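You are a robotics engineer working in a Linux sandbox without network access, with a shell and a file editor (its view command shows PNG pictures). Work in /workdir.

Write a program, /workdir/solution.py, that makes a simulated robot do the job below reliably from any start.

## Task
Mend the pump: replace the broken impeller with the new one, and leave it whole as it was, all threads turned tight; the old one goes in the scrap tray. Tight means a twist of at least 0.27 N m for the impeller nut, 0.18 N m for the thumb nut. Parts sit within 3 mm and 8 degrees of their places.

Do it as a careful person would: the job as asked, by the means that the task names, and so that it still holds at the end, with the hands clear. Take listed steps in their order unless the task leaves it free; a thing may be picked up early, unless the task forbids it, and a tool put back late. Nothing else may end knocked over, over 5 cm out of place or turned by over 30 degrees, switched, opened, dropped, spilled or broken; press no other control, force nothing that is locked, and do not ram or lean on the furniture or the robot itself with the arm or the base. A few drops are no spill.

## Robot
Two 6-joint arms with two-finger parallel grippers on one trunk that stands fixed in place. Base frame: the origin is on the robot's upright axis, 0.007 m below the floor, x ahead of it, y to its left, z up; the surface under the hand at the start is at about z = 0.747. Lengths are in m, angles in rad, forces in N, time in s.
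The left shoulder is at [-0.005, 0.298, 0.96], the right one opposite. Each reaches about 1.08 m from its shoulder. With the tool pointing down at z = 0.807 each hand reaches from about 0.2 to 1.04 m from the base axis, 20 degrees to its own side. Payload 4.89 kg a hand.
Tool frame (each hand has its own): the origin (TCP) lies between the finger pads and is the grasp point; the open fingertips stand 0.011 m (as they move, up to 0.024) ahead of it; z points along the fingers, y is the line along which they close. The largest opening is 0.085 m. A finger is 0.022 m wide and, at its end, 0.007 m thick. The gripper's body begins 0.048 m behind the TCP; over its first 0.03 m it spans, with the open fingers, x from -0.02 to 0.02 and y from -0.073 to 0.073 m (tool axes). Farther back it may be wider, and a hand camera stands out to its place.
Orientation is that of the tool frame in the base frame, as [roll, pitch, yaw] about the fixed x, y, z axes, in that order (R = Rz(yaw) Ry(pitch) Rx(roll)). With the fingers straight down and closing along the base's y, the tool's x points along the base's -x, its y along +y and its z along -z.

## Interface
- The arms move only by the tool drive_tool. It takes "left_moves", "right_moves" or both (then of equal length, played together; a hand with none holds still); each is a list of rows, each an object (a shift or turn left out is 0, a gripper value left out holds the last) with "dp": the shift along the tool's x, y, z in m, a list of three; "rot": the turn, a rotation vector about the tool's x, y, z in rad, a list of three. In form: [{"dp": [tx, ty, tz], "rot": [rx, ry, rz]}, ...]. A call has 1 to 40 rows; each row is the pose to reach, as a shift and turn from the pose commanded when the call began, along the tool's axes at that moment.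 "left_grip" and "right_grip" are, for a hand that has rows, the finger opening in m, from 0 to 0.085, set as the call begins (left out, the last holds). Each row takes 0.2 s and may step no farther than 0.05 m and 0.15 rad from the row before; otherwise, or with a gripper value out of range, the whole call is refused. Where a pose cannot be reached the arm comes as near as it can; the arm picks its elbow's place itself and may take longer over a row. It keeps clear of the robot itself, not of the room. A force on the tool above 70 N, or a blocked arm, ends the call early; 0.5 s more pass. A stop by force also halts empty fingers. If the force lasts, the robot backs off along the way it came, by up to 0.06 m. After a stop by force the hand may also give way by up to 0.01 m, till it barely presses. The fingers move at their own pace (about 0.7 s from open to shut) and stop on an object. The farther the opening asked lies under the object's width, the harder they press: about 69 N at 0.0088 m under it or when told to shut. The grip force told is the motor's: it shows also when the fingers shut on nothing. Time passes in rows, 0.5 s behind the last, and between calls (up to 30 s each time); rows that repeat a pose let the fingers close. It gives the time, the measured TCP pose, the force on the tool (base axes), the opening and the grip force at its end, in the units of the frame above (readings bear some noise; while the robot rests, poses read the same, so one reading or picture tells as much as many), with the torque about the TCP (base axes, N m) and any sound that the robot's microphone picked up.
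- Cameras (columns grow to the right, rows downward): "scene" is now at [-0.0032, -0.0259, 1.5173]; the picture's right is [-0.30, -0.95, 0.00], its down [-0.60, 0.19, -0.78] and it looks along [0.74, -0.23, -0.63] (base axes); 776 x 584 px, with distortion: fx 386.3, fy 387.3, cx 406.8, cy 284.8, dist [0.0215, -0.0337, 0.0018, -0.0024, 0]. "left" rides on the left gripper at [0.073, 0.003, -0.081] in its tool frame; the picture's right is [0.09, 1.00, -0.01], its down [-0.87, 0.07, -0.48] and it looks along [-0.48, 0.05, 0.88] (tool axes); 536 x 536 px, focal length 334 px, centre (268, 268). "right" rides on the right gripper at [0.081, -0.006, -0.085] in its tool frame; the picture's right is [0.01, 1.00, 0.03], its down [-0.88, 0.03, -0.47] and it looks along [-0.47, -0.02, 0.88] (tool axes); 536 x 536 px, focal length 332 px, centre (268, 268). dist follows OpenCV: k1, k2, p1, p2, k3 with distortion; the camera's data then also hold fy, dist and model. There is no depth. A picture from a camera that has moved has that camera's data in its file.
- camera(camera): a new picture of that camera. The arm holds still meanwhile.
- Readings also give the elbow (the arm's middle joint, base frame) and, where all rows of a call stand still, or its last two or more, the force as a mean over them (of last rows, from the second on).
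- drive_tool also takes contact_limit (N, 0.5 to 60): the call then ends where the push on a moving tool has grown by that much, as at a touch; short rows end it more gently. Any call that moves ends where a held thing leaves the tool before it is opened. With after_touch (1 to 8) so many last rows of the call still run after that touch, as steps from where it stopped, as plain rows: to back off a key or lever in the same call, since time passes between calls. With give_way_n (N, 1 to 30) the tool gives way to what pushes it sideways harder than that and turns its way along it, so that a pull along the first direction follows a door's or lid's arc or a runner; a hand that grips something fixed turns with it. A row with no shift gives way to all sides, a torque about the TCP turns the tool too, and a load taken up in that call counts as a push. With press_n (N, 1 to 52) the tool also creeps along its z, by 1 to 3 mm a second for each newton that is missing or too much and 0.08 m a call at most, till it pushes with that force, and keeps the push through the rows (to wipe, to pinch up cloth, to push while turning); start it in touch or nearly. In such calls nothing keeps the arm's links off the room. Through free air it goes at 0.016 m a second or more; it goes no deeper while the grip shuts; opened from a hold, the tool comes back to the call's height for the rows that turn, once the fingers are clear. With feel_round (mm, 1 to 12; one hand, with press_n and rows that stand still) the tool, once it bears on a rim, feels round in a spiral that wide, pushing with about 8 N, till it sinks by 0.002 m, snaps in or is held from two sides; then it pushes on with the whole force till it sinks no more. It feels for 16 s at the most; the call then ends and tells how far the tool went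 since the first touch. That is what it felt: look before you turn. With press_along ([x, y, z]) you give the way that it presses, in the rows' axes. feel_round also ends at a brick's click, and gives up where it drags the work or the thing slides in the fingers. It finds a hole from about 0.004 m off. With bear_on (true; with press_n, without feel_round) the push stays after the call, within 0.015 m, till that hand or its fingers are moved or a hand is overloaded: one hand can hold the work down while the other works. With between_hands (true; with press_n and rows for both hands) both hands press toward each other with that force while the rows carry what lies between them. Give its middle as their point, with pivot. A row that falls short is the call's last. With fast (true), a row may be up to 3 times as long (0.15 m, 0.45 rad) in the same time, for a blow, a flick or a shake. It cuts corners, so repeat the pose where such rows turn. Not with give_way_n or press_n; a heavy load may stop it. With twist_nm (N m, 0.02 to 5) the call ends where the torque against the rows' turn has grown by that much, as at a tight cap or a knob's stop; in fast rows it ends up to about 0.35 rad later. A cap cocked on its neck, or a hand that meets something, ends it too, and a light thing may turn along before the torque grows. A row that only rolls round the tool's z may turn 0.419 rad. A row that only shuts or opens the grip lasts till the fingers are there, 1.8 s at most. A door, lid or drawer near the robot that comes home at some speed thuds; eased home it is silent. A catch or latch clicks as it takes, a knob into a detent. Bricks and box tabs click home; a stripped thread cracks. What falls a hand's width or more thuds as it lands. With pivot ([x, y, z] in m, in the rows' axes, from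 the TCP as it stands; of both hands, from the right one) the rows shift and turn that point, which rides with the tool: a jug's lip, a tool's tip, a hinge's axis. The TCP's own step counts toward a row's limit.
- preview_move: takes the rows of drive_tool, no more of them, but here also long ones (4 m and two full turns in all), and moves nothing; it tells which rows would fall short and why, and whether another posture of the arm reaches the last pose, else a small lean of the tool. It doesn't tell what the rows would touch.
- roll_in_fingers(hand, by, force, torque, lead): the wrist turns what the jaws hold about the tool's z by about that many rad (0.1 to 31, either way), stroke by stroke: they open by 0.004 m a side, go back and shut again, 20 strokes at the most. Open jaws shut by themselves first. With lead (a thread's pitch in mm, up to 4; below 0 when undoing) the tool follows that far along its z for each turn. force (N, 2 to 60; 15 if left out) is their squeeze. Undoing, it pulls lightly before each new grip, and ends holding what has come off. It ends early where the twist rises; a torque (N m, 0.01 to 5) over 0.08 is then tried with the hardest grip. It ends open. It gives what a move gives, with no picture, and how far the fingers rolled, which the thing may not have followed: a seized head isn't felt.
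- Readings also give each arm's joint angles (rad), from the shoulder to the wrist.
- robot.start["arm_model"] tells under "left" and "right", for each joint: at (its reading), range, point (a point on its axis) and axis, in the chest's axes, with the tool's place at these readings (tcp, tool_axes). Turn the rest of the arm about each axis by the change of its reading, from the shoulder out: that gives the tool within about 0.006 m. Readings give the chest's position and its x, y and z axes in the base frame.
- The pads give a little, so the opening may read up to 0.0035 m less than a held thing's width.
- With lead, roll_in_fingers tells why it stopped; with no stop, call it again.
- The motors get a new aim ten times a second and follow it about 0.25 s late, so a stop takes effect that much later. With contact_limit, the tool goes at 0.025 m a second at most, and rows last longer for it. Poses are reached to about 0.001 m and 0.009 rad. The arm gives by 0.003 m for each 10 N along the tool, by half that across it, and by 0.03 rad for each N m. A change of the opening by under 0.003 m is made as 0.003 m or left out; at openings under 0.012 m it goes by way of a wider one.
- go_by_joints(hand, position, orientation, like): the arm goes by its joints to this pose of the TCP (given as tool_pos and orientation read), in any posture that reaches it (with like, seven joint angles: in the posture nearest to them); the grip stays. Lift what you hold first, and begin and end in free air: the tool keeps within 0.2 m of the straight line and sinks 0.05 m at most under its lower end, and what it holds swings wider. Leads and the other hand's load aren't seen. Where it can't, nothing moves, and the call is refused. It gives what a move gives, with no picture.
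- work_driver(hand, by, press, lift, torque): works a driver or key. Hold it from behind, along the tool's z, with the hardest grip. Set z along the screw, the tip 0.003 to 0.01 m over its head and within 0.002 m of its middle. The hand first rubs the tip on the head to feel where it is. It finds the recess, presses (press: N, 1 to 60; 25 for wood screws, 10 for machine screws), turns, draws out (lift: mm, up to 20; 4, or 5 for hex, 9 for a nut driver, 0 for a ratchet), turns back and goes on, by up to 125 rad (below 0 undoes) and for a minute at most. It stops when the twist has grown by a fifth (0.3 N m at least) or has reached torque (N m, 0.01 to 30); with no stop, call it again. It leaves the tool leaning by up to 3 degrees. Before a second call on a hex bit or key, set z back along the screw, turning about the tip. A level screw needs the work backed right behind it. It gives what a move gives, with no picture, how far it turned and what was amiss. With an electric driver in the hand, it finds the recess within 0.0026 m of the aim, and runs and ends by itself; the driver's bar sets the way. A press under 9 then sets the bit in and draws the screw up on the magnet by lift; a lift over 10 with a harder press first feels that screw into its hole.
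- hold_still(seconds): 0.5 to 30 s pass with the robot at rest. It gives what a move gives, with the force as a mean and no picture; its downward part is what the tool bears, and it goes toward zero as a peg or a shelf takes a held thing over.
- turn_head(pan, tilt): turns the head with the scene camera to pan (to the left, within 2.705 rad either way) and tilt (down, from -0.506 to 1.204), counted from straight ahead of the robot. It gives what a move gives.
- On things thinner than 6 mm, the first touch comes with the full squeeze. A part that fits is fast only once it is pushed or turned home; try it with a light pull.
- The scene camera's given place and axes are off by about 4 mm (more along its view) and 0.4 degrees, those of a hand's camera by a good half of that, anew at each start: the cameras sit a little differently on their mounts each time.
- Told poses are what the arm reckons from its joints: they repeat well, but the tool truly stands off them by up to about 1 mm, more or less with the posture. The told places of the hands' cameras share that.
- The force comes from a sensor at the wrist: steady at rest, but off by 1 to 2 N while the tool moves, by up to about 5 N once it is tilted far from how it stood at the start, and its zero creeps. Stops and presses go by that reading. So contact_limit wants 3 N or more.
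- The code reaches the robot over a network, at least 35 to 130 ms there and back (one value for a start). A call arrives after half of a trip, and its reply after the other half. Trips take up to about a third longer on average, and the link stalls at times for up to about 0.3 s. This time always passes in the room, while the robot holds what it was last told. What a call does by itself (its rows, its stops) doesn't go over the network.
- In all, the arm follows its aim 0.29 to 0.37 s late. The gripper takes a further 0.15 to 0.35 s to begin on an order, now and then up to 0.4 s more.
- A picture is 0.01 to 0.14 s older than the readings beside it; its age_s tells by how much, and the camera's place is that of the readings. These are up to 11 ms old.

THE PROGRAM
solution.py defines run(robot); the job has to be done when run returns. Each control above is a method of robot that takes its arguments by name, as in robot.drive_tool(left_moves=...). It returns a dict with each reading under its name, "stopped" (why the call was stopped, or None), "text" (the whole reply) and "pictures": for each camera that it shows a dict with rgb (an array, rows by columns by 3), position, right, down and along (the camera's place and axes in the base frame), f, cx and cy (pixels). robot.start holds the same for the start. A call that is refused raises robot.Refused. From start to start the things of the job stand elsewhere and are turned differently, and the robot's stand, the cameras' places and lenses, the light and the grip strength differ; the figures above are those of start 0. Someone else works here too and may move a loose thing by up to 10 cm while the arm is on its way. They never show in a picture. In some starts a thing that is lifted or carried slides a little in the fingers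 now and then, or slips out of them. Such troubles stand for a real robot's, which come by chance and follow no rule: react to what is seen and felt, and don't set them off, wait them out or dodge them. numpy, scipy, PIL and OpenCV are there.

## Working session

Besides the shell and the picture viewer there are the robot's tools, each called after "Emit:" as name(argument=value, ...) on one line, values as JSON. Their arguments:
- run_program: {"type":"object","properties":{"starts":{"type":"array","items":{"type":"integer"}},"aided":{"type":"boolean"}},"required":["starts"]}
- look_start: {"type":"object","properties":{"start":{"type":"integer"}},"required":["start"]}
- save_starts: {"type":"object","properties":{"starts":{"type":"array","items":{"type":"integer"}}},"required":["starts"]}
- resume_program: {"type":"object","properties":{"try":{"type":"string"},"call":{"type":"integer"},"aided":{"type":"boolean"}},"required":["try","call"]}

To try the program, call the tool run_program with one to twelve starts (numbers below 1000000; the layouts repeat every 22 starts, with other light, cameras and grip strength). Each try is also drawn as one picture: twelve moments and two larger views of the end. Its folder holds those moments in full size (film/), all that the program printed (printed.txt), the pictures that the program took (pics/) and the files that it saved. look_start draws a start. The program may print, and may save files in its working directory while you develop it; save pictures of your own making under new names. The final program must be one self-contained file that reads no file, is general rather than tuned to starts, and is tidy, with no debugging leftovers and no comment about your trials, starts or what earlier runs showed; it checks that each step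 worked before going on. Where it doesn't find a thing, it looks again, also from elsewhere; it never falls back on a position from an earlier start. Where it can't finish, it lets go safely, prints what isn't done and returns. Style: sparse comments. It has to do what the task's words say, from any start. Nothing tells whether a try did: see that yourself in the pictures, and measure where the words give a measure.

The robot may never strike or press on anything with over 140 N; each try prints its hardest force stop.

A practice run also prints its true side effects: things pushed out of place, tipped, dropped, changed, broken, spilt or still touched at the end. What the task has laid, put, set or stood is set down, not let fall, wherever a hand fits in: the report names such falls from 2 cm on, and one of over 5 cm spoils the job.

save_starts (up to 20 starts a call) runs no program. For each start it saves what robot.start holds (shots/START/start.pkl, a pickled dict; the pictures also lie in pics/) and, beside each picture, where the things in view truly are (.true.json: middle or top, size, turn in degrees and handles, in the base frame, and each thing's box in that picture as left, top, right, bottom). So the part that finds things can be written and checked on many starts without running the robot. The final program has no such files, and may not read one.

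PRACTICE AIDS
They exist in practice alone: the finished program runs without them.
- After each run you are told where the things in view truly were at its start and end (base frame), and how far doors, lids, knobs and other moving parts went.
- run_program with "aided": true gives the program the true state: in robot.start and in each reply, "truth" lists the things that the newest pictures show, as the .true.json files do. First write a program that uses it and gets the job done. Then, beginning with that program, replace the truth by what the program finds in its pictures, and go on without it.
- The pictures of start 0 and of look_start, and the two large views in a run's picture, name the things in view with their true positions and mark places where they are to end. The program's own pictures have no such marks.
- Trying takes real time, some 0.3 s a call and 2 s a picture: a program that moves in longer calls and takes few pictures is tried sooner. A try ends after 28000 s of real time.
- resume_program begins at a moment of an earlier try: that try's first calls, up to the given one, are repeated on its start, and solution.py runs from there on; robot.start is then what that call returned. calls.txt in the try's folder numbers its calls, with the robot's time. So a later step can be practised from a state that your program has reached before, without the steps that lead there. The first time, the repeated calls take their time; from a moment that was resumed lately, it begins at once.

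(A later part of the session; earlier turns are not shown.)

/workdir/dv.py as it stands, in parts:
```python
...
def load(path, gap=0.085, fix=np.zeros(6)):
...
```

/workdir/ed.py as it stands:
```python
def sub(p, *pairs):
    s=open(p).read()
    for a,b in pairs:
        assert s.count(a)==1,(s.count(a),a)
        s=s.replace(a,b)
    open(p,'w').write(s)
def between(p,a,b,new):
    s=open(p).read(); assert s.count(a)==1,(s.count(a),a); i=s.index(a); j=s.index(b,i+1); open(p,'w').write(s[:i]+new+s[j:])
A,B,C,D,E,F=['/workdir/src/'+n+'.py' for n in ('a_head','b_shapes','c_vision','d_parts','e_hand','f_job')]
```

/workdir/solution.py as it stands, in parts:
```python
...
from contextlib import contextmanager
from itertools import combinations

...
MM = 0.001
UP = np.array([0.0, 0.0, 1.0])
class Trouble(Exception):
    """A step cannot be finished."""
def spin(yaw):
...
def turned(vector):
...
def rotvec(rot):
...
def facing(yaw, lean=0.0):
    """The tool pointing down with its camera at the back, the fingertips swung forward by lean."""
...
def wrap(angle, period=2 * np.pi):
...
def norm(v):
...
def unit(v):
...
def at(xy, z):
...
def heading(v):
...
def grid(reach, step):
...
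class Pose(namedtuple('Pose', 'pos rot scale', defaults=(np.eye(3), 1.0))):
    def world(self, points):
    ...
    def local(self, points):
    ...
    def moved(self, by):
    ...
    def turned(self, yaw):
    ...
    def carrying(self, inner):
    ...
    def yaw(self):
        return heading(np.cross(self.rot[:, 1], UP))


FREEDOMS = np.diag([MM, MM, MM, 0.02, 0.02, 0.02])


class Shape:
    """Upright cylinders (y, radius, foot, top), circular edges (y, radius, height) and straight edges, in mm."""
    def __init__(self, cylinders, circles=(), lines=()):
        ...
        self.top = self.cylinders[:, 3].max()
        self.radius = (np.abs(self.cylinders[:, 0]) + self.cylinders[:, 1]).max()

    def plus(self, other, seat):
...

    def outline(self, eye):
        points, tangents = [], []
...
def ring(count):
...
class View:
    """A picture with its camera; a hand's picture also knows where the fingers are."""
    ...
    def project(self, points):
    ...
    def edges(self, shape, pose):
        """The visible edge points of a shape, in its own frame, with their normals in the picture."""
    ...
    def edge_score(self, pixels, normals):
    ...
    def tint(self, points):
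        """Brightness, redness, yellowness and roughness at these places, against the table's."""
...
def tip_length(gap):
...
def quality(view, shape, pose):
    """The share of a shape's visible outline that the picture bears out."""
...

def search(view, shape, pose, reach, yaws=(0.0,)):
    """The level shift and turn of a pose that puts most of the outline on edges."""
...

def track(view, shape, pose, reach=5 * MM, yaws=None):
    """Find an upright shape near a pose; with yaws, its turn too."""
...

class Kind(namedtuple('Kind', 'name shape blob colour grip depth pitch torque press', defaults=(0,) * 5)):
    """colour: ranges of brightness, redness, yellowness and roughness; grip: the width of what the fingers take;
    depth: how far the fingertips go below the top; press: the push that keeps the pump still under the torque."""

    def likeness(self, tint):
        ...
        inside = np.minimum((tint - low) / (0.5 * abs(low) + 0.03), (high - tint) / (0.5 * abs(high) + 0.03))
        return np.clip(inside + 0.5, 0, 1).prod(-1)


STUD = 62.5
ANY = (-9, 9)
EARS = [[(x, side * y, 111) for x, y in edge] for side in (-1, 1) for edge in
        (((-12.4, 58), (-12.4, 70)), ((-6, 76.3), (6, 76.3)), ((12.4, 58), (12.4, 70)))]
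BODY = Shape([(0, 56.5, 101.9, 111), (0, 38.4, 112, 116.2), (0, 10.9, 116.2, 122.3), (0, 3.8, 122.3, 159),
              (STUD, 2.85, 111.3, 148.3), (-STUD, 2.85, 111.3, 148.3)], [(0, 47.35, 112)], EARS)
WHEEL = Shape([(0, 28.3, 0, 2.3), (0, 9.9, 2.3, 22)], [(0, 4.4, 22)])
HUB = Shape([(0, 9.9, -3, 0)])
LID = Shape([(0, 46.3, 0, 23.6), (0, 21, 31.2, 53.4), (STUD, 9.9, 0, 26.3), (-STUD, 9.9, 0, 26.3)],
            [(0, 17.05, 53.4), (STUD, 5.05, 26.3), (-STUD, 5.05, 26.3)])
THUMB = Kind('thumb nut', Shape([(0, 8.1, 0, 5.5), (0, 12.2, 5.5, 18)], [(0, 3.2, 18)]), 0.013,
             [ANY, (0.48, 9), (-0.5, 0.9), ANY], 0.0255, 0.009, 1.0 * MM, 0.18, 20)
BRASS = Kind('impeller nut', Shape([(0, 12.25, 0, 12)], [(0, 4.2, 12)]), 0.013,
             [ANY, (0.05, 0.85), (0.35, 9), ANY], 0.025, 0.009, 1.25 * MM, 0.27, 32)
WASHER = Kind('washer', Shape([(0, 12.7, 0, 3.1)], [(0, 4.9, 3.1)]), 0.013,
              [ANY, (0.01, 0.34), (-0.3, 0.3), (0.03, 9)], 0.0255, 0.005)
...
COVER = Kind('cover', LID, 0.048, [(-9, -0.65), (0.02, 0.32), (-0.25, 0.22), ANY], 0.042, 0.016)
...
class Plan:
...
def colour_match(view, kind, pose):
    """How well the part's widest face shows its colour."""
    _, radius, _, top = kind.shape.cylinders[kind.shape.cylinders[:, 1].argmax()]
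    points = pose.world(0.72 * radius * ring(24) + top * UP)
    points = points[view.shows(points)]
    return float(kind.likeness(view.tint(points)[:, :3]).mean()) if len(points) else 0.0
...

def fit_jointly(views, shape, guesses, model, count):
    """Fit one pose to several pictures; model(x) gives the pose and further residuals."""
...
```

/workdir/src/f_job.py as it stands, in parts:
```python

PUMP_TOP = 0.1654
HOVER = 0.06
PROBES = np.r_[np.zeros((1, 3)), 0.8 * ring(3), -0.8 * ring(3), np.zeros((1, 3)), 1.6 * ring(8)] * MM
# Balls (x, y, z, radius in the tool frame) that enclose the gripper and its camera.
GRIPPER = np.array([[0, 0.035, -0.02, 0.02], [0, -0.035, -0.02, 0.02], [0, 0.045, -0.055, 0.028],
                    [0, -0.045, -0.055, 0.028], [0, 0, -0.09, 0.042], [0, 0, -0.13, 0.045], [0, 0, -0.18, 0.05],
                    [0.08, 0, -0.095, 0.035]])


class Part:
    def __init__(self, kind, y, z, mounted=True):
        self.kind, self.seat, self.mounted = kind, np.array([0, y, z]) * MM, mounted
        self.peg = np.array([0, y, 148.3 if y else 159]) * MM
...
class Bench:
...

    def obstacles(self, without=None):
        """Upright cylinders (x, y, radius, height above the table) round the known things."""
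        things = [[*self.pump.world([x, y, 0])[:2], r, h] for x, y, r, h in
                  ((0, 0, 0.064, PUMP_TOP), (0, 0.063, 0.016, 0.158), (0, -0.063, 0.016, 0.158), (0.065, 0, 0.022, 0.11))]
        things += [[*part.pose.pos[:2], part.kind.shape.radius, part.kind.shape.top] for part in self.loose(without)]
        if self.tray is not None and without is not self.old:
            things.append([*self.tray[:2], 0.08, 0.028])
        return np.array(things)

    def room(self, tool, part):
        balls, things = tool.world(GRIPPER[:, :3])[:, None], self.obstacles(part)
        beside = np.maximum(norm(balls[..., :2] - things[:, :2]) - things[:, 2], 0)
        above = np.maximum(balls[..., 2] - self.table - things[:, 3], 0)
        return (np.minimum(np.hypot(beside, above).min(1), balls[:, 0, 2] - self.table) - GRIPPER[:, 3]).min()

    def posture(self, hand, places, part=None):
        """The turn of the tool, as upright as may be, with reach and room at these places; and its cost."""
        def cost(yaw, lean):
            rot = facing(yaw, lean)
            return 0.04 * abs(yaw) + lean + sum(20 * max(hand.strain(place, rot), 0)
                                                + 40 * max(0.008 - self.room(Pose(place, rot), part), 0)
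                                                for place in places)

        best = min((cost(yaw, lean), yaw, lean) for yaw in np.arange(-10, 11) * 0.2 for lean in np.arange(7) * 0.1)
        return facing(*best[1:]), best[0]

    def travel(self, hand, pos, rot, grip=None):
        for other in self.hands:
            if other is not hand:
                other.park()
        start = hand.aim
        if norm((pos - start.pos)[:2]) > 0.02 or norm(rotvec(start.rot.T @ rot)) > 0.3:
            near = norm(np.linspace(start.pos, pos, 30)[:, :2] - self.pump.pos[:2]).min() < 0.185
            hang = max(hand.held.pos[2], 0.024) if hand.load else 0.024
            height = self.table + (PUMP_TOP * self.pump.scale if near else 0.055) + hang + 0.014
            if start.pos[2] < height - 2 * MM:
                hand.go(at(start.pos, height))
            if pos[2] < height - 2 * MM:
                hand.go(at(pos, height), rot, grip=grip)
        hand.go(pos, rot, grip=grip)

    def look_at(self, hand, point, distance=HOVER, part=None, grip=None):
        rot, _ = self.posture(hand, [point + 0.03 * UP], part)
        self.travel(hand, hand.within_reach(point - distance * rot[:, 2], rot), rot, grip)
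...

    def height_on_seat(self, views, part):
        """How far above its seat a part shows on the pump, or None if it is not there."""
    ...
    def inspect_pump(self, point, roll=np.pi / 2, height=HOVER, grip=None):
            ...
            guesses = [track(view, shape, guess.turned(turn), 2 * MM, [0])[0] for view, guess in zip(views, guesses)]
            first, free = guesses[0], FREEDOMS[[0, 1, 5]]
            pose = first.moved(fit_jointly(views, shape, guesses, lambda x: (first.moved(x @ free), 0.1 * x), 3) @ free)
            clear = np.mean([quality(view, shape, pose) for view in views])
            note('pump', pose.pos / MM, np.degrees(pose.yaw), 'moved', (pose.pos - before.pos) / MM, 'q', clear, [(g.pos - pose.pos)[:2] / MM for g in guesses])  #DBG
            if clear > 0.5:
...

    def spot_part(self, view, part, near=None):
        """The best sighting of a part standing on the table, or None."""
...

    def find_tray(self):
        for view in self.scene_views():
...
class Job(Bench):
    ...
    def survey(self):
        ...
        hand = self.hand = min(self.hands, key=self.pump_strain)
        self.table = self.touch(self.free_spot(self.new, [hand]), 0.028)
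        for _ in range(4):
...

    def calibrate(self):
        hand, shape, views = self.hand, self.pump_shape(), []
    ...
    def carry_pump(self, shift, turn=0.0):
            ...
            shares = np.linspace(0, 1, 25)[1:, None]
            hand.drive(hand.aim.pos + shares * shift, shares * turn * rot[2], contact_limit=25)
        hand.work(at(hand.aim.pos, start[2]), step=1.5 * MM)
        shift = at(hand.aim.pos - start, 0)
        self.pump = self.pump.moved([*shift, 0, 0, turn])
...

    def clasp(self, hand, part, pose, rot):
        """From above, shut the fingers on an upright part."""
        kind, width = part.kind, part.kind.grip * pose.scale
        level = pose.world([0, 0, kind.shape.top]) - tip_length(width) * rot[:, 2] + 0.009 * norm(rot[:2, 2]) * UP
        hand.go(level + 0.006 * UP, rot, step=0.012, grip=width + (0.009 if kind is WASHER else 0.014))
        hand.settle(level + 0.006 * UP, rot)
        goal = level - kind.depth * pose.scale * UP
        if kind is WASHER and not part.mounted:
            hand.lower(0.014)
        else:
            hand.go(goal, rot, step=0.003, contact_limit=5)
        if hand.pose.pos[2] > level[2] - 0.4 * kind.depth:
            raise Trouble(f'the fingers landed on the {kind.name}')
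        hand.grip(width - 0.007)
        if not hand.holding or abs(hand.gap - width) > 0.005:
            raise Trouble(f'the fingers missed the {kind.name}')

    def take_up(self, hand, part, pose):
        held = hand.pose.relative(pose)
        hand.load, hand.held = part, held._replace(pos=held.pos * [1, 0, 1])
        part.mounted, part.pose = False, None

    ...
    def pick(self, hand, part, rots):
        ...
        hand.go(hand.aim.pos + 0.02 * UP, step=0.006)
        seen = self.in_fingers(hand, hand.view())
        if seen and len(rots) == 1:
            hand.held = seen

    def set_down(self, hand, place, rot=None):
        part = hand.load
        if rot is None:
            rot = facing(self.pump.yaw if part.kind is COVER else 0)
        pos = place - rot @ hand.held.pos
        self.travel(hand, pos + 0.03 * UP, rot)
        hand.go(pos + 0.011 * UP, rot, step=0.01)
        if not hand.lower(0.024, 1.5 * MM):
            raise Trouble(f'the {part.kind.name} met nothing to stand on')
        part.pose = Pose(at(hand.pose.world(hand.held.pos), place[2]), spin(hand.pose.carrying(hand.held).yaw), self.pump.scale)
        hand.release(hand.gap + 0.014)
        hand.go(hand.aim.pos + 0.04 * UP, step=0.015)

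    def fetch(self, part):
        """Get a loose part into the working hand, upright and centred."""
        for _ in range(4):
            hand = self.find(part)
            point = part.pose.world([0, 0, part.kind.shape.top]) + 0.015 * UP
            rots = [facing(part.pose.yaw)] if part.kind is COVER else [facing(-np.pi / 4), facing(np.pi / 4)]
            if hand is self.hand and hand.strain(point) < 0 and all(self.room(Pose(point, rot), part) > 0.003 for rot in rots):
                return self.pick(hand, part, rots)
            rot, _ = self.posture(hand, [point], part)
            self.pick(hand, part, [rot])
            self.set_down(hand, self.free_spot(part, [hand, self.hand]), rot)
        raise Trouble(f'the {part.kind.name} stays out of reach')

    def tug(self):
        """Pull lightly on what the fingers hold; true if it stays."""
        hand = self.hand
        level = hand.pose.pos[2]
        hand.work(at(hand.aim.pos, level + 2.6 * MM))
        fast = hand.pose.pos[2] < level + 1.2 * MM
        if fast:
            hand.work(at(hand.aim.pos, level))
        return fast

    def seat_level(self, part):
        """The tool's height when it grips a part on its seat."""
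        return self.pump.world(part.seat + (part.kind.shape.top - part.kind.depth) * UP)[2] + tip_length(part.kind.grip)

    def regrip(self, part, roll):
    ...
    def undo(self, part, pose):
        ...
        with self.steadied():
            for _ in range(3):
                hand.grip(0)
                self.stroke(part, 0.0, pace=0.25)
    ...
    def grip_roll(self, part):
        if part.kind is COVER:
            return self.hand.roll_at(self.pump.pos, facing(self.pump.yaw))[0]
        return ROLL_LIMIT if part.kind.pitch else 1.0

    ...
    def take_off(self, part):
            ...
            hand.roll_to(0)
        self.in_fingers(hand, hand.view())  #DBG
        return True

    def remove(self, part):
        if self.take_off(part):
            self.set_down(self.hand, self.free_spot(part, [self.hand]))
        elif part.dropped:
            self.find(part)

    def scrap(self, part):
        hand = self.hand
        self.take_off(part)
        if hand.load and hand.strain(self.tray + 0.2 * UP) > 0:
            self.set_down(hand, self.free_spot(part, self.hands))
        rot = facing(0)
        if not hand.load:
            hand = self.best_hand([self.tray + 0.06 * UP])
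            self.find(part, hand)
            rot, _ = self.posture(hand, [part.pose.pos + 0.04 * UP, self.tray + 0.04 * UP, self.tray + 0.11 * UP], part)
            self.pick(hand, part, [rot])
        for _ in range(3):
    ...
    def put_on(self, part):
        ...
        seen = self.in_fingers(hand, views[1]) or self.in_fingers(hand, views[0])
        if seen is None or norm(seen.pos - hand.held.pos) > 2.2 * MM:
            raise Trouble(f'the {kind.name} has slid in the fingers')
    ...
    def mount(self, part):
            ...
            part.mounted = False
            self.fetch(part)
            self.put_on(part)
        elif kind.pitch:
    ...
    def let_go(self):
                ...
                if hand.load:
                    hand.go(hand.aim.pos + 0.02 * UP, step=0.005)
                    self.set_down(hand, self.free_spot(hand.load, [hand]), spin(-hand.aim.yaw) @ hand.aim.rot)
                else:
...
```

View /workdir/tmp/a.png

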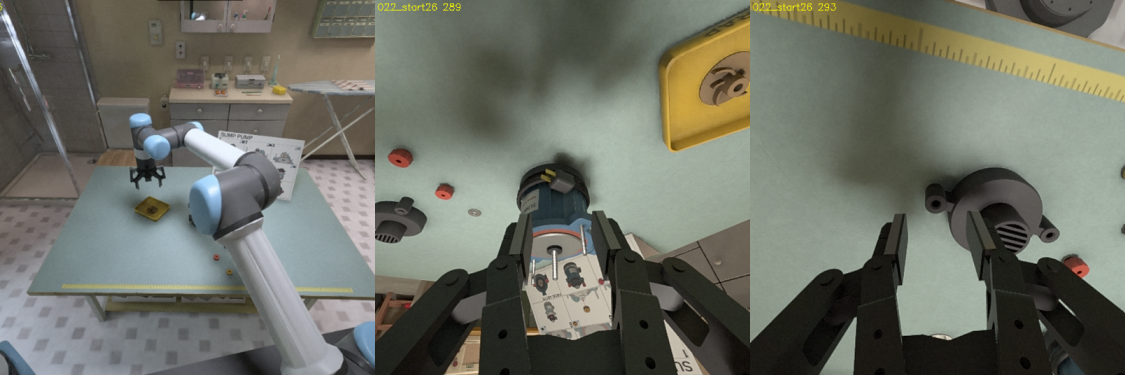

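```bash
cd /workdir && cat > e4.py <<'E'
from ed import *
sub(B, ('''        return heading(np.cross(self.rot[:, 1], UP))
''', '''        return heading(np.cross(self.rot[:, 1], UP))

    @property
    def tilt(self):
        return float(np.arctan2(norm(self.rot[:2, 2]), self.rot[2, 2]))
'''),
('''        self.radius = (np''', '''        self.middle = self.top / 2 * UP
        self.widest = self.cylinders[self.cylinders[:, 1].argmax()]
        self.radius = (np'''),
('''    def outline(self, eye):''', '''    def bounds(self, pose):
        """Upright cylinders (x, y, radius, foot, top) round the shape in a pose."""
        y, r, foot, top = self.cylinders.T
        middles, half = pose.world(np.c_[0 * y, y, (foot + top) / 2]), (top - foot) / 2
        rise = pose.scale * (half * abs(np.cos(pose.tilt)) + r * np.sin(pose.tilt))
        return np.c_[middles[:, :2], pose.scale * np.hypot(r, half * np.sin(pose.tilt)),
                     middles[:, 2] - rise, middles[:, 2] + rise]

    def foot(self, pose):
        """The point under the shape's middle at the height where it rests."""
        return at(pose.world(self.middle), self.bounds(pose)[:, 3].min())

    def contains(self, point, margin):
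        y, r, foot, top = self.cylinders.T
        return (np.max([np.hypot(point[0], point[1] - y) - r, foot - point[2], point[2] - top], 0) < margin).any()

    def outline(self, eye):'''))

s=open(D).read(); i=s.index('def fit_jointly('); j=s.index('def calibrate(')
joint=s[i:j]; open(D,'w').write(s[:i]+s[j:])
between(C, 'def search(', 'def track(', '''def supports(view, shape, pose, shifts, count):
    """The support for a pose under each of many shifts, from about so many points of the outline."""
    points, normals = view.edges(shape, pose)
    if len(points) < 12:
        return np.zeros(len(shifts))
    some = np.s_[::1 + len(points) // count]
    return view.edge_score(view.project(pose.world(points[some]) + shifts[:, None]), normals[some]).mean(1)


def search(view, shape, pose, reach, yaws=(0.0,)):
    """The level shift and turn of a pose that puts most of the outline on edges."""
    pixel = norm(pose.pos + UP * shape.top - view.pos) / view.focal[0]
    shifts = grid(reach, max(1.5 * pixel, reach / 60)).reshape(-1, 3)
    scores = np.array([supports(view, shape, pose.turned(yaw), shifts, 160) for yaw in yaws])
    turn, shift = np.unravel_index(scores.argmax(), scores.shape)
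    return pose.moved([*shifts[shift], 0, 0, yaws[turn]]) if scores.any() else pose


''')
s=open(C).read().rstrip('\n')
open(C,'w').write(s+'\n\n\n'+joint+'''def fit_pose(views, shape, guesses, free):
    first = guesses[0]
    pose = first.moved(fit_jointly(views, shape, guesses, lambda x: (first.moved(x @ free), 0.1 * x), len(free)) @ free)
    return pose, np.mean([quality(view, shape, pose) for view in views])


def tumbled(views, shape, middle, scale):
    """Fits of a round shape that may lie any way up near a point."""
    reach = 0.002 + 0.3 * shape.widest[1]
    across = grid(reach, reach / 5).reshape(-1, 1, 3) @ views[0].rot.T
    shifts = (across + np.linspace(-0.008, 0.008, 5)[:, None] * unit(middle - views[0].pos)).reshape(-1, 3)
    trials = []
    for tilt in np.radians(np.arange(0, 181, 15)):
        for axis in ring(int(22 * np.sin(tilt)) + 1):
            rot = turned(tilt * axis)
            pose = Pose(middle - scale * rot @ shape.middle, rot, scale)
            scores = sum(supports(view, shape, pose, shifts, 80) for view in views)
            trials.append((scores.max(), pose.moved([*shifts[scores.argmax()], 0, 0, 0])))
    chosen = []
    for _, pose in sorted(trials, key=lambda trial: -trial[0]):
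        if len(chosen) < 6 and all(pose.rot[:, 2] @ other.rot[:, 2] < 0.85 for other in chosen):
            chosen.append(pose)
    return [fit_pose(views, shape, [search(view, shape, pose, 1.5 * MM) for view in views], FREEDOMS) for pose in chosen]


''')
sub(D, ("pitch torque press', defaults=(0,) * 5", "pitch torque', defaults=(0,) * 4"),
("below the top; press: the push that keeps the pump still under the torque.", "below the top."),
(", 0.18, 20)", ", 0.18)"), (", 0.27, 32)", ", 0.27)"),
("[(0, 3.2, 18)])", "[(0, 3.2, 18), (0, 3.2, 0)])"),
("Shape([(0, 12.25, 0, 12)], [(0, 4.2, 12)])", "Shape([(0, 8.1, 0, 3.6), (0, 12.25, 3.6, 12)], [(0, 4.2, 12), (0, 4.2, 0)])"),
("[(0, 4.4, 22)])", "[(0, 4.4, 22), (0, 4.4, 0)])"),
("[(0, 4.9, 3.1)])", "[(0, 4.9, 3.1), (0, 4.9, 0)])"),
('''        return np.clip(inside + 0.5, 0, 1).prod(-1)
''', '''        return np.clip(inside + 0.5, 0, 1).prod(-1)

    def grasp(self, pose, rot):
        """Where a tool that is turned like this takes the part, and the part's width there."""
        _, radius, foot, top = self.shape.widest
        width, height = (self.grip, self.shape.top - self.depth / 2) if pose.tilt < 1.8 else (2 * radius, (foot + top) / 2)
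        ahead, width = rot[:, 2], width * pose.scale
        sink = self.depth * pose.scale / 2 + 0.003 * np.sin(pose.tilt) - 0.01 * norm(ahead[:2])
        tips = pose.world(height * UP) + at(-0.014 * ahead[2] * ahead, -sink)
        return tips - tip_length(width) * ahead, width
'''),
('''    _, radius, _, top = kind.shape.cylinders[kind.shape.cylinders[:, 1].argmax()]
    points = pose.world(0.72 * radius * ring(24) + top * UP)
''', '''    _, radius, foot, top = kind.shape.widest
    points = pose.world(0.72 * radius * ring(24) + np.interp(pose.tilt, [0, np.pi], [top, foot]) * UP)
'''))
s=open(D).read(); open(D,'w').write(s.lstrip('\n'))

sub(F, ("HOVER = 0.06\n", "HOVER = 0.06\nLEANS = np.arange(-8, 5) * 0.125\n"))
between(F, "    def obstacles(", "    def height_on_seat", '''    def obstacles(self, without=None):
        """Upright cylinders (x, y, radius, foot, top) round the known things."""
        things = [[*self.pump.world([x, y, 0])[:2], r, self.table, self.pump.world(h * UP)[2]] for x, y, r, h in HOUSING]
        things += list(self.pump_shape(without).bounds(self.pump))
        things += [row for part in self.loose(without) for row in part.kind.shape.bounds(part.pose)]
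        if self.tray is not None and without is not self.old:
            things.append([*self.tray[:2], 0.08, self.table, self.table + 0.028])
        return np.array(things)

    def room(self, tool, things, gap=None):
        """How far the gripper keeps from the table and these things; with a gap, its pads count too."""
        balls = GRIPPER if gap is None else np.r_[GRIPPER, [
            [x, side * (gap / 2 + 0.004), tip_length(gap) - back, 0.0]
            for x in (-0.007, 0, 0.007) for side in (-1, 1) for back in (0.004, 0.014)]]
        places = tool.world(balls[:, :3])
        beside = np.maximum(norm(places[:, None, :2] - things[:, :2]) - things[:, 2], 0)
        above = np.maximum(places[:, None, 2] - things[:, 4], 0)
        return min((np.hypot(beside, above).min(1) - balls[:, 3]).min(),
                   (places[:len(GRIPPER), 2] - GRIPPER[:, 3]).min() - self.table)

    def hardship(self, hand, tool, things, gap=None):
        """A cost for want of reach or room, and for leaning over the unknown far side of the table."""
        beyond = tool.world([0, 0, -0.2])[0] - max(tool.pos[0], self.pump.pos[0])
        return (20 * max(hand.strain(tool.pos, tool.rot), 0) + 20 * max(beyond, 0) + 0.04 * abs(tool.yaw)
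                + (40 if gap is None else 300) * max(0.008 - self.room(tool, things, gap), 0))

    def posture(self, hand, places, part=None, leans=np.arange(7) * 0.1):
        """The turn of the tool, as upright as may be, with reach and room at these places."""
        def cost(turn):
            return abs(turn[1]) + sum(self.hardship(hand, Pose(place, facing(*turn)), things) for place in places)

        things = self.obstacles(part)
        return facing(*min(product(np.arange(-10, 11) * 0.2, leans), key=cost))

    def travel(self, hand, pos, rot, grip=None):
        for other in self.hands:
            if other is not hand:
                other.park()
        start = hand.aim
        if norm((pos - start.pos)[:2]) > 0.02 or norm(rotvec(start.rot.T @ rot)) > 0.3:
            berth = 0.185 + 0.15 * max(norm(rot[:2, 2]), norm(start.rot[:2, 2]))
            near = norm(np.linspace(start.pos, pos, 30)[:, :2] - self.pump.pos[:2]).min() < berth
            hang = max(hand.held.pos[2], 0.024) if hand.load else 0.024
            height = self.table + (PUMP_TOP * self.pump.scale if near else 0.055) + hang + 0.014
            if start.pos[2] < height - 2 * MM:
                hand.go(at(start.pos, height))
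            if pos[2] < height - 2 * MM:
                hand.go(at(pos, height), rot, grip=grip)
        hand.go(pos, rot, grip=grip)

    def look_at(self, hand, point, distance=HOVER, part=None, grip=None):
        rot, things = self.posture(hand, [point + distance / 2 * UP], part), self.obstacles()
        pos = hand.within_reach(point - distance * rot[:, 2], rot)
        while self.room(Pose(pos, rot), things, grip or hand.gap) < 0.008:
            pos = hand.within_reach(pos + 0.01 * UP, rot)
        self.travel(hand, pos, rot, grip)
        return hand.view()

    def look_twice(self, hand, point, distance, part):
        """Two pictures of a point, a hand's width apart."""
        first = self.look_at(hand, point, distance, part, part.kind.grip + 0.03)
        things, rot = self.obstacles(), hand.aim.rot
        places = [hand.within_reach(hand.aim.pos + side * rot[:, 1] + rise * UP, rot)
                  for rise in (0.02, 0.06) for side in (-0.05, 0.05)] + [hand.aim.pos + 0.05 * UP]
        hand.go(max(places, key=lambda place: min(self.room(Pose(place, rot), things, hand.gap), 0.008)))
        views = [first, hand.view()]
        for view in views:
            view.blockers = [(self.pump_shape(part).plus(MOTOR, np.zeros(3)), self.pump)]
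        return views

    def scene_views(self, as_is=True):
        """Pictures from the head: as it is, then with the arms out of the way and the head turned."""
        for pan in [None] * as_is + [0, -0.3, 0.3]:
            if pan is not None:
                for hand in self.hands:
                    hand.park()
                self.robot.turn_head(pan=self.head[0] + pan, tilt=self.head[1])
            view = View(self.robot.camera(camera='scene')['pictures']['scene'])
            keep(view)  #DBG
            yield view

    def free_spot(self, part, hand, taker=None):
        """A bare place on the table near the pump, for a hand to put a part and a taker to fetch it."""
        radius, taker = part.kind.shape.radius, taker or hand
        for view in self.scene_views():
            plan = Plan(view, self.table)
            _, patches = cv2.connectedComponents(cv2.erode(plan.bare.astype(np.uint8), None))
            away = norm(plan.cells - self.pump.pos)
            table = patches == np.bincount(patches[away < 0.25], minlength=2)[1:].argmax() + 1
            table = cv2.morphologyEx(table.astype(np.uint8), cv2.MORPH_CLOSE, np.ones((5, 5)))
            rim = cv2.distanceTransform(table, cv2.DIST_L2, 3) * plan.step - radius
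            near = (rim > 0.012) & (away > radius + 0.15) & (away < 0.45)
            cells, things = plan.cells[near], self.obstacles(part)
            space = (norm(cells[:, None, :2] - things[:, :2]) - things[:, 2]).min(1) - radius
            good = ((space > 0.02) & (hand.strain(cells + 0.22 * UP) < -0.01)
                    & (cells[:, 0] > hand.shoulder[0] + 0.33) & (cells[:, 0] < self.pump.pos[0]))
            cost = (norm(cells - self.pump.pos + [0.21, 0, 0]) + 10 * np.maximum(0.05 - space, 0)
                    + 30 * np.maximum(0.025 - rim[near], 0) + 30 * np.maximum(taker.strain(cells + 0.22 * UP) + 0.02, 0))
            if taker is hand:
                cost += 1.5 * np.maximum((cells[:, 1] - self.pump.pos[1]) * -np.sign(hand.shoulder[1]), 0)
            if good.any():
                return cells[good][cost[good].argmin()]
        raise Trouble('there is no free place on the table')

''')
sub(F, ('''            first, free = guesses[0], FREEDOMS[[0, 1, 5]]
            pose = first.moved(fit_jointly(views, shape, guesses, lambda x: (first.moved(x @ free), 0.1 * x), 3) @ free)
            clear = np.mean([quality(view, shape, pose) for view in views])
''', '''            pose, clear = fit_pose(views, shape, guesses, FREEDOMS[[0, 1, 5]])
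'''),
('''

class Part:''', '''# Upright cylinders (x, y, radius, height in the pump's frame) round its body, ears, outlet and plug.
HOUSING = (0, 0, 0.06, 0.111), (0, 0.063, 0.015, 0.111), (0, -0.063, 0.015, 0.111), (0.065, 0, 0.022, 0.11), (-0.06, 0.035, 0.018, 0.06)


class Part:'''),
("0.035]])# Upright", "0.035]])\n# Upright") if False else ("PUMP_TOP = 0.1654", "PUMP_TOP = 0.1654"))
between(F, "    def spot_part(", "    def find_tray", '''    def standing_fit(self, views, part, place):
        shape = part.kind.shape
        pose = Pose(at(place, self.table), spin(part.pose.yaw if part.pose else 0), self.pump.scale)
        pose = search(views[0], shape, pose, 0.008 + 0.3 * part.kind.blob)
        pose, _ = track(views[0], shape, pose, 2 * MM, np.radians(np.arange(-88, 90, 2)) if part.kind is COVER else None)
        return fit_pose(views, shape, [pose, search(views[1], shape, pose, 4 * MM)], FREEDOMS[[0, 1, 2, 5]])

    def spots_on_pump(self, views, kind):
        for _, place in Plan(views[0], self.table + 0.135).spots(kind):
            ray = (place - views[0].pos) / (place - views[0].pos)[2]
            line = place + np.linspace(-0.03, 0.04, 29)[:, None] * ray
            like = kind.likeness(views[1].tint(line[:, None] + 0.7 * kind.blob * ring(12))[..., :3]).mean(1) ** 4
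            if norm((place - self.pump.pos)[:2]) < 0.09 and like.max() > 0.03:
                yield like @ line / like.sum()

    def taken(self, point, part):
        """Whether a point lies within some other part."""
        others = [(other, self.pump.carrying(Pose(other.seat)) if other.mounted else other.pose) for other in self.parts]
        return any(other.kind.shape.contains(pose.local(point), MM) for other, pose in others if pose and other is not part)

    def spot_part(self, views, part, near):
        """The best sighting of a loose part, or None."""
        kind, shape = part.kind, part.kind.shape

        def merit(fit):
            pose, clear = fit
            colour = np.mean([colour_match(view, kind, pose) for view in views])
            sound = colour > 0.4 and shape.foot(pose)[2] > self.table - 0.014 and not self.taken(pose.world(shape.middle), part)
            return sound * clear - 0.05 * (pose.tilt > 0.2)

        spots = [place for _, place in Plan(views[0], self.table + shape.top / 2).spots(kind, 6) if not self.taken(place, part)]
        fits = [self.standing_fit(views, part, place) for place in spots[:4] + [near]]
        if part.dropped or max(map(merit, fits)) < 0.65:
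            high = [place for place in self.spots_on_pump(views, kind) if part.dropped and not self.taken(place, part)]
            fits += [fit for place in spots[:2] + high[:2] for fit in tumbled(views, shape, place, self.pump.scale)]
        pose, clear = best = max(fits, key=merit)
        note('  cand', kind.name, [(round(np.degrees(f[0].tilt)), round(100 * merit(f))) for f in sorted(fits, key=merit)[::-1][:6]], shape.foot(pose) / MM, pose.rot[:, 2])  #DBG
        if merit(best) < 0.55:
            return None
        if pose.tilt < 0.2 or kind is WASHER and pose.tilt > np.pi / 2:
            rot = spin(pose.yaw) if np.sin(pose.tilt) < 0.2 else pose.rot @ facing(0)
            pose = Pose(pose.world(shape.middle) - pose.scale * rot @ shape.middle, rot, pose.scale)
        lift, ray = shape.foot(pose)[2] - self.table, pose.pos - views[0].pos
        return pose._replace(pos=pose.pos - lift * ray / ray[2]) if lift < 0.014 else pose

    def places_to_look(self, part):
        if part.pose:
            if not part.dropped:
                yield at(part.pose.pos, self.table + part.kind.shape.top), HOVER
            yield at(part.pose.pos, self.table), 0.22
        if part.dropped:
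            yield self.pump.world(PUMP_TOP * UP), HOVER + 0.02
        for view in self.scene_views(as_is=False):
            for _, place in Plan(view, self.table + part.kind.shape.top / 2).spots(part.kind, 4):
                in_reach = min(hand.strain(place) for hand in self.hands) < 0.12
                if in_reach and norm((place - self.pump.pos)[:2]) < 0.6 and not self.taken(place, part):
                    yield place, 0.16 if place[0] < self.pump.pos[0] else 0.28
        for offset in 0.15 * ring(6):
            yield self.pump.pos + offset, 0.3

    def best_hand(self, places):
        return min(self.hands, key=lambda hand: (max(0, *(hand.strain(place) for place in places)), hand is not self.hand))

    def find(self, part, hand=None):
        """Find a loose part and end with a hand hovering near it; gives that hand."""
        for point, distance in self.places_to_look(part):
            for _ in range(4):
                eye = hand if hand and hand.strain(point) < 0.03 else self.best_hand([point + 0.03 * UP])
                pose = self.spot_part(self.look_twice(eye, point, distance, part), part, point)
                if pose is None:
                    break
                part.pose = pose
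                top = at(part.kind.shape.foot(pose), part.kind.shape.bounds(pose)[:, 4].max())
                if distance == HOVER and norm((top - point)[:2]) < 0.015:
                    part.dropped = False
                    return eye
                point, distance = top, HOVER
        raise Trouble(f'the {part.kind.name} is nowhere to be seen')

''')
between(F, "    def clasp(", "    def take_up", '''    def clasp(self, hand, part, pose, rot):
        """Close in on a part along the tool's axis and shut the fingers on it."""
        kind, ahead = part.kind, rot[:, 2]
        goal, width = kind.grasp(pose, rot)
        tips = goal[2] + tip_length(width) * ahead[2] - 0.011 * norm(ahead[:2])
        start = goal + ahead * (kind.shape.bounds(pose)[:, 4].max() + 0.006 - tips) / ahead[2]
        if norm(rotvec(hand.aim.rot.T @ rot)) > 0.3 and norm(ahead[:2]) + norm(hand.aim.rot[:2, 2]) > 0.01:
            self.travel(hand, start + 0.02 * UP, rot)
        hand.go(start, rot, step=0.012, grip=width + (0.009 if kind is WASHER else 0.012))
        hand.settle(start, rot)
        if kind is WASHER and not part.mounted:
            hand.go(goal + 0.003 * ahead, rot, step=1.2 * MM, contact_limit=3)
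        else:
            hand.go(goal, rot, step=0.003, contact_limit=5)
        if hand.pose.pos[2] > goal[2] + 0.6 * kind.depth:
            raise Trouble(f'the fingers landed on the {kind.name}')
        hand.grip(width - 0.007)
        if not hand.holding or abs(hand.gap - width) > 0.005:
            raise Trouble(f'the fingers missed the {kind.name}')

''')
between(F, "    def set_down(", "    def tug", '''    def set_down(self, hand, place, rot=None):
        part = hand.load
        if rot is None:
            rot = facing(self.pump.yaw if part.kind is COVER else 0)
        pos = place - part.kind.shape.foot(Pose(np.zeros(3), rot).carrying(hand.held))
        pos[2] = max(pos[2], place[2] - tip_length(hand.gap) * rot[2, 2] + 0.011 * norm(rot[:2, 2]))
        self.travel(hand, pos + 0.03 * UP, rot)
        hand.go(pos + 0.011 * UP, rot, step=0.01)
        if not hand.lower(0.024, 1.5 * MM):
            raise Trouble(f'the {part.kind.name} met nothing to stand on')
        part.pose = hand.pose.carrying(hand.held)
        hand.release(hand.gap + 0.014)
        hand.go(hand.aim.pos + 0.04 * UP, step=0.015)

    def move_into_open(self, hand, part, taker):
        """Take a part as it lies and put it on a free place, turned as far toward upright as the hand can."""
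        pose, things = part.pose, self.obstacles(part)
        axis, ways = pose.rot[:, 2], []
        for yaw, lean in product(wrap(heading(axis) + np.arange(24) * np.pi / 12), LEANS):
            rot = facing(yaw, lean)
            goal, width = part.kind.grasp(pose, rot)
            if abs(rot[:, 1] @ axis) < 0.15 and abs(hand.roll_at(goal, rot)[0]) < 2.6:
                cost = self.hardship(hand, Pose(goal, rot), things, width + 0.012) + 0.3 * lean ** 2
                ways += [(cost + 0.3 * end ** 2 + Pose(goal, facing(yaw, end) @ rot.T @ pose.rot).tilt, yaw, lean, end)
                         for end in LEANS]
        cost, yaw, lean, end = min(ways)
        note('way', cost, yaw, lean, end)  #DBG
        self.travel(hand, part.kind.grasp(pose, facing(yaw, lean))[0] + 0.05 * UP, facing(yaw, lean))
        self.pick(hand, part, [facing(yaw, lean)])
        place = self.free_spot(part, hand, taker)
        self.set_down(hand, place, self.posture(hand, [place + 0.025 * UP], part, [end]))
        part.dropped = pose.tilt > 0

    def crossed_grips(self, part):
        return [facing(part.pose.yaw)] if part.kind is COVER else [facing(-np.pi / 4), facing(np.pi / 4)]

    def lay_ready(self, part, taker):
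        """See to it that a loose part stands upright where a hand can take it from above."""
        for _ in range(8):
            hand, things = self.find(part, taker), self.obstacles(part)
            tools = [Pose(part.kind.grasp(part.pose, rot)[0], rot) for rot in self.crossed_grips(part)]
            if hand is taker and part.pose.tilt == 0 and part.pose.pos[2] < self.table + 0.01 and all(
                    hand.strain(tool.pos) < 0 and self.room(tool, things, part.kind.grip + 0.012) > 0.006 for tool in tools):
                return
            self.move_into_open(hand, part, taker)
        raise Trouble(f'the {part.kind.name} cannot be stood within reach')

''')
between(F, "    def remove(", "        for _ in range(3):\n            beside", '''    def remove(self, part):
        if self.take_off(part):
            self.set_down(self.hand, self.free_spot(part, self.hand))
        else:
            self.lay_ready(part, self.hand)

    def scrap(self, part):
        hand, rot = self.hand, facing(0)
        taker = self.best_hand([self.tray + 0.06 * UP])
        if self.take_off(part) and hand.strain(self.tray + 0.2 * UP) > 0:
            self.set_down(hand, self.free_spot(part, hand, taker))
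        if not hand.load:
            hand = taker
            self.lay_ready(part, hand)
            rot = self.posture(hand, [part.pose.pos + 0.04 * UP, self.tray + 0.04 * UP, self.tray + 0.11 * UP], part)
            self.pick(hand, part, [rot])
''')
s=open(F).read().replace('rot, _ = self.posture','rot = self.posture'); open(F,'w').write(s)
sub(F, ("            self.fetch(part)\n", "            self.lay_ready(part, hand)\n            self.pick(hand, part, self.crossed_grips(part))\n"),
("""                    hand.go(hand.aim.pos + 0.02 * UP, step=0.005)
                    self.set_down(hand, self.free_spot(hand.load, [hand]), spin""", """                    hand.load.dropped = True
                    hand.go(hand.aim.pos + 0.02 * UP, step=0.005)
                    self.set_down(hand, self.free_spot(hand.load, hand), spin"""),
("self.free_spot(self.new, [hand])", "self.free_spot(self.new, hand)"),
("""        seen = self.in_fingers(hand, hand.view())
        if seen and len(rots) == 1:
            hand.held = seen
""", """        if part.kind is COVER:
            hand.held = self.in_fingers(hand, hand.view()) or hand.held
"""),
("""        self.in_fingers(hand, hand.view())  #DBG
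""", ""),
("""            hand.drive(hand.aim.pos + shares * shift, shares * turn * rot[2], contact_limit=25)
        hand.work(""", """            hand.drive(hand.aim.pos + shares * shift, shares * turn * rot[2], contact_limit=25)
        if hand.holding:
            hand.work("""),
("> 2.2 * MM:", "> 1.9 * MM:"))
sub(A, ("import combinations", "import combinations, product"))
E
python3 e4.py && sed -n 1,16p src/f_job.py && python3 build.py && python3 -m pyflakes solution.py 2>&1 | head
```

```text
PUMP_TOP = 0.1654
HOVER = 0.06
LEANS = np.arange(-8, 5) * 0.125
PROBES = np.r_[np.zeros((1, 3)), 0.8 * ring(3), -0.8 * ring(3), np.zeros((1, 3)), 1.6 * ring(8)] * MM
# Balls (x, y, z, radius in the tool frame) that enclose the gripper and its camera.
GRIPPER = np.array([[0, 0.035, -0.02, 0.02], [0, -0.035, -0.02, 0.02], [0, 0.045, -0.055, 0.028],
                    [0, -0.045, -0.055, 0.028], [0, 0, -0.09, 0.042], [0, 0, -0.13, 0.045], [0, 0, -0.18, 0.05],
                    [0.08, 0, -0.095, 0.035]])
# Upright cylinders (x, y, radius, height in the pump's frame) round its body, ears, outlet and plug.
HOUSING = (0, 0, 0.06, 0.111), (0, 0.063, 0.015, 0.111), (0, -0.063, 0.015, 0.111), (0.065, 0, 0.022, 0.11), (-0.06, 0.035, 0.018, 0.06)


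class Part:
    def __init__(self, kind, y, z, mounted=True):
1503 lines
python3.13: No module named pyflakes
```

```bash
cd /workdir && wc -l src/*.py && cat src/a_head.py src/b_shapes.py
```

```text
   62 src/a_head.py
  101 src/b_shapes.py
  221 src/c_vision.py
  140 src/d_parts.py
  159 src/e_hand.py
  760 src/f_job.py
   57 src/z_dev.py
 1500 total
"""Replace the impeller of a sump pump: strip it, swap the impeller, rebuild it and tighten it."""
from collections import namedtuple
from contextlib import contextmanager
from itertools import combinations, product

import cv2
import numpy as np
from scipy.optimize import least_squares
from scipy.spatial.transform import Rotation

MM = 0.001
UP = np.array([0.0, 0.0, 1.0])


class Trouble(Exception):
    """A step cannot be finished."""


def spin(yaw):
    c, s = np.cos(yaw), np.sin(yaw)
    return np.array([[c, -s, 0.0], [s, c, 0.0], [0.0, 0.0, 1.0]])


def turned(vector):
    return Rotation.from_rotvec(vector).as_matrix()


def rotvec(rot):
    return Rotation.from_matrix(rot).as_rotvec()


def facing(yaw, lean=0.0):
    """The tool pointing down with its camera at the back, the fingertips swung forward by lean."""
    return spin(yaw) @ turned([0, -lean, 0]) @ np.diag([-1.0, 1.0, -1.0])


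def wrap(angle, period=2 * np.pi):
    return (angle + period / 2) % period - period / 2


def norm(v):
    return np.linalg.norm(v, axis=-1)


def unit(v):
    return v / np.maximum(norm(v), 1e-12)[..., None]


def at(xy, z):
    return np.array([xy[0], xy[1], z], float)


def heading(v):
    return float(np.arctan2(v[1], v[0]))


def grid(reach, step):
    line = np.arange(-round(reach / step), round(reach / step) + 1) * step
    x, y = np.meshgrid(line, line)
    return np.stack([x, y, 0 * x], -1)


class Pose(namedtuple('Pose', 'pos rot scale', defaults=(np.eye(3), 1.0))):
    def world(self, points):
        return self.pos + self.scale * np.asarray(points) @ self.rot.T

    def local(self, points):
        return (points - self.pos) @ self.rot / self.scale

    def moved(self, by):
        return Pose(self.pos + by[:3], turned(by[3:]) @ self.rot, self.scale)

    def turned(self, yaw):
        return self._replace(rot=spin(yaw) @ self.rot)

    def carrying(self, inner):
        return Pose(self.world(inner.pos), self.rot @ inner.rot, self.scale * inner.scale)

    def relative(self, other):
        return Pose(self.local(other.pos), self.rot.T @ other.rot, other.scale / self.scale)

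    @property
    def yaw(self):
        return heading(np.cross(self.rot[:, 1], UP))

    @property
    def tilt(self):
        return float(np.arctan2(norm(self.rot[:2, 2]), self.rot[2, 2]))


FREEDOMS = np.diag([MM, MM, MM, 0.02, 0.02, 0.02])


class Shape:
    """Upright cylinders (y, radius, foot, top), circular edges (y, radius, height) and straight edges, in mm."""

    def __init__(self, cylinders, circles=(), lines=()):
        self.cylinders = np.array(cylinders, float).reshape(-1, 4) * MM
        self.circles = np.array(circles, float).reshape(-1, 3) * MM
        self.lines = np.array(lines, float).reshape(-1, 2, 3) * MM
        self.top = self.cylinders[:, 3].max()
        self.middle = self.top / 2 * UP
        self.widest = self.cylinders[self.cylinders[:, 1].argmax()]
        self.radius = (np.abs(self.cylinders[:, 0]) + self.cylinders[:, 1]).max()

    def plus(self, other, seat):
        _, y, z = seat
        return Shape(np.r_[self.cylinders, other.cylinders + [y, 0, z, z]] / MM,
                     np.r_[self.circles, other.circles + [y, 0, z]] / MM, self.lines / MM)

    def bounds(self, pose):
        """Upright cylinders (x, y, radius, foot, top) round the shape in a pose."""
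        y, r, foot, top = self.cylinders.T
        middles, half = pose.world(np.c_[0 * y, y, (foot + top) / 2]), (top - foot) / 2
        rise = pose.scale * (half * abs(np.cos(pose.tilt)) + r * np.sin(pose.tilt))
        return np.c_[middles[:, :2], pose.scale * np.hypot(r, half * np.sin(pose.tilt)),
                     middles[:, 2] - rise, middles[:, 2] + rise]

    def foot(self, pose):
        """The point under the shape's middle at the height where it rests."""
        return at(pose.world(self.middle), self.bounds(pose)[:, 3].min())

    def contains(self, point, margin):
        y, r, foot, top = self.cylinders.T
        return (np.max([np.hypot(point[0], point[1] - y) - r, foot - point[2], point[2] - top], 0) < margin).any()

    def outline(self, eye):
        points, tangents = [], []
        for y, r, z in np.r_[self.circles, self.cylinders[:, [0, 1, 2]], self.cylinders[:, [0, 1, 3]]]:
            radial = ring(int(np.clip(r / MM * 4, 20, 90)))
            points.append([0, y, z] + r * radial)
            tangents.append(np.cross(UP, radial))
        for y, r, foot, top in self.cylinders:
            away = np.array([eye[0], eye[1] - y, 0.0])
            heights = np.arange(foot + 1.5 * MM, top - MM, 1.5 * MM)[:, None]
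            if norm(away) > 1.2 * r:
                for side in (-1, 1):
                    points.append([0, y, 0] + r * spin(side * np.arccos(r / norm(away))) @ unit(away) + heights * UP)
                    tangents.append(0 * heights + UP)
        for start, end in self.lines:
            points.append(np.linspace(start, end, 12))
            tangents.append(np.tile(unit(end - start), (12, 1)))
        return np.vstack(points), np.vstack(tangents)

    def hides(self, points, eye):
        ray = eye - points + 1e-12
        a = (ray[..., :2] ** 2).sum(-1)
        hidden = np.zeros(points.shape[:-1], bool)
        for y, r, foot, top in self.cylinders:
            off = points[..., :2] - [0, y]
            b = (off * ray[..., :2]).sum(-1) / a
            root = np.sqrt(np.maximum(b * b - ((off ** 2).sum(-1) - (r - 0.05 * MM) ** 2) / a, 0))
            low, high = (foot - points[..., 2]) / ray[..., 2], (top - points[..., 2]) / ray[..., 2]
            enter = np.maximum(np.maximum(-b - root, np.minimum(low, high)), 0)
            hidden |= np.minimum(np.minimum(root - b, np.maximum(low, high)), 1) > enter + 1e-4
        return hidden


def ring(count):
    angles = np.arange(count) * 2 * np.pi / count
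    return np.stack([np.cos(angles), np.sin(angles), 0 * angles], -1)
```

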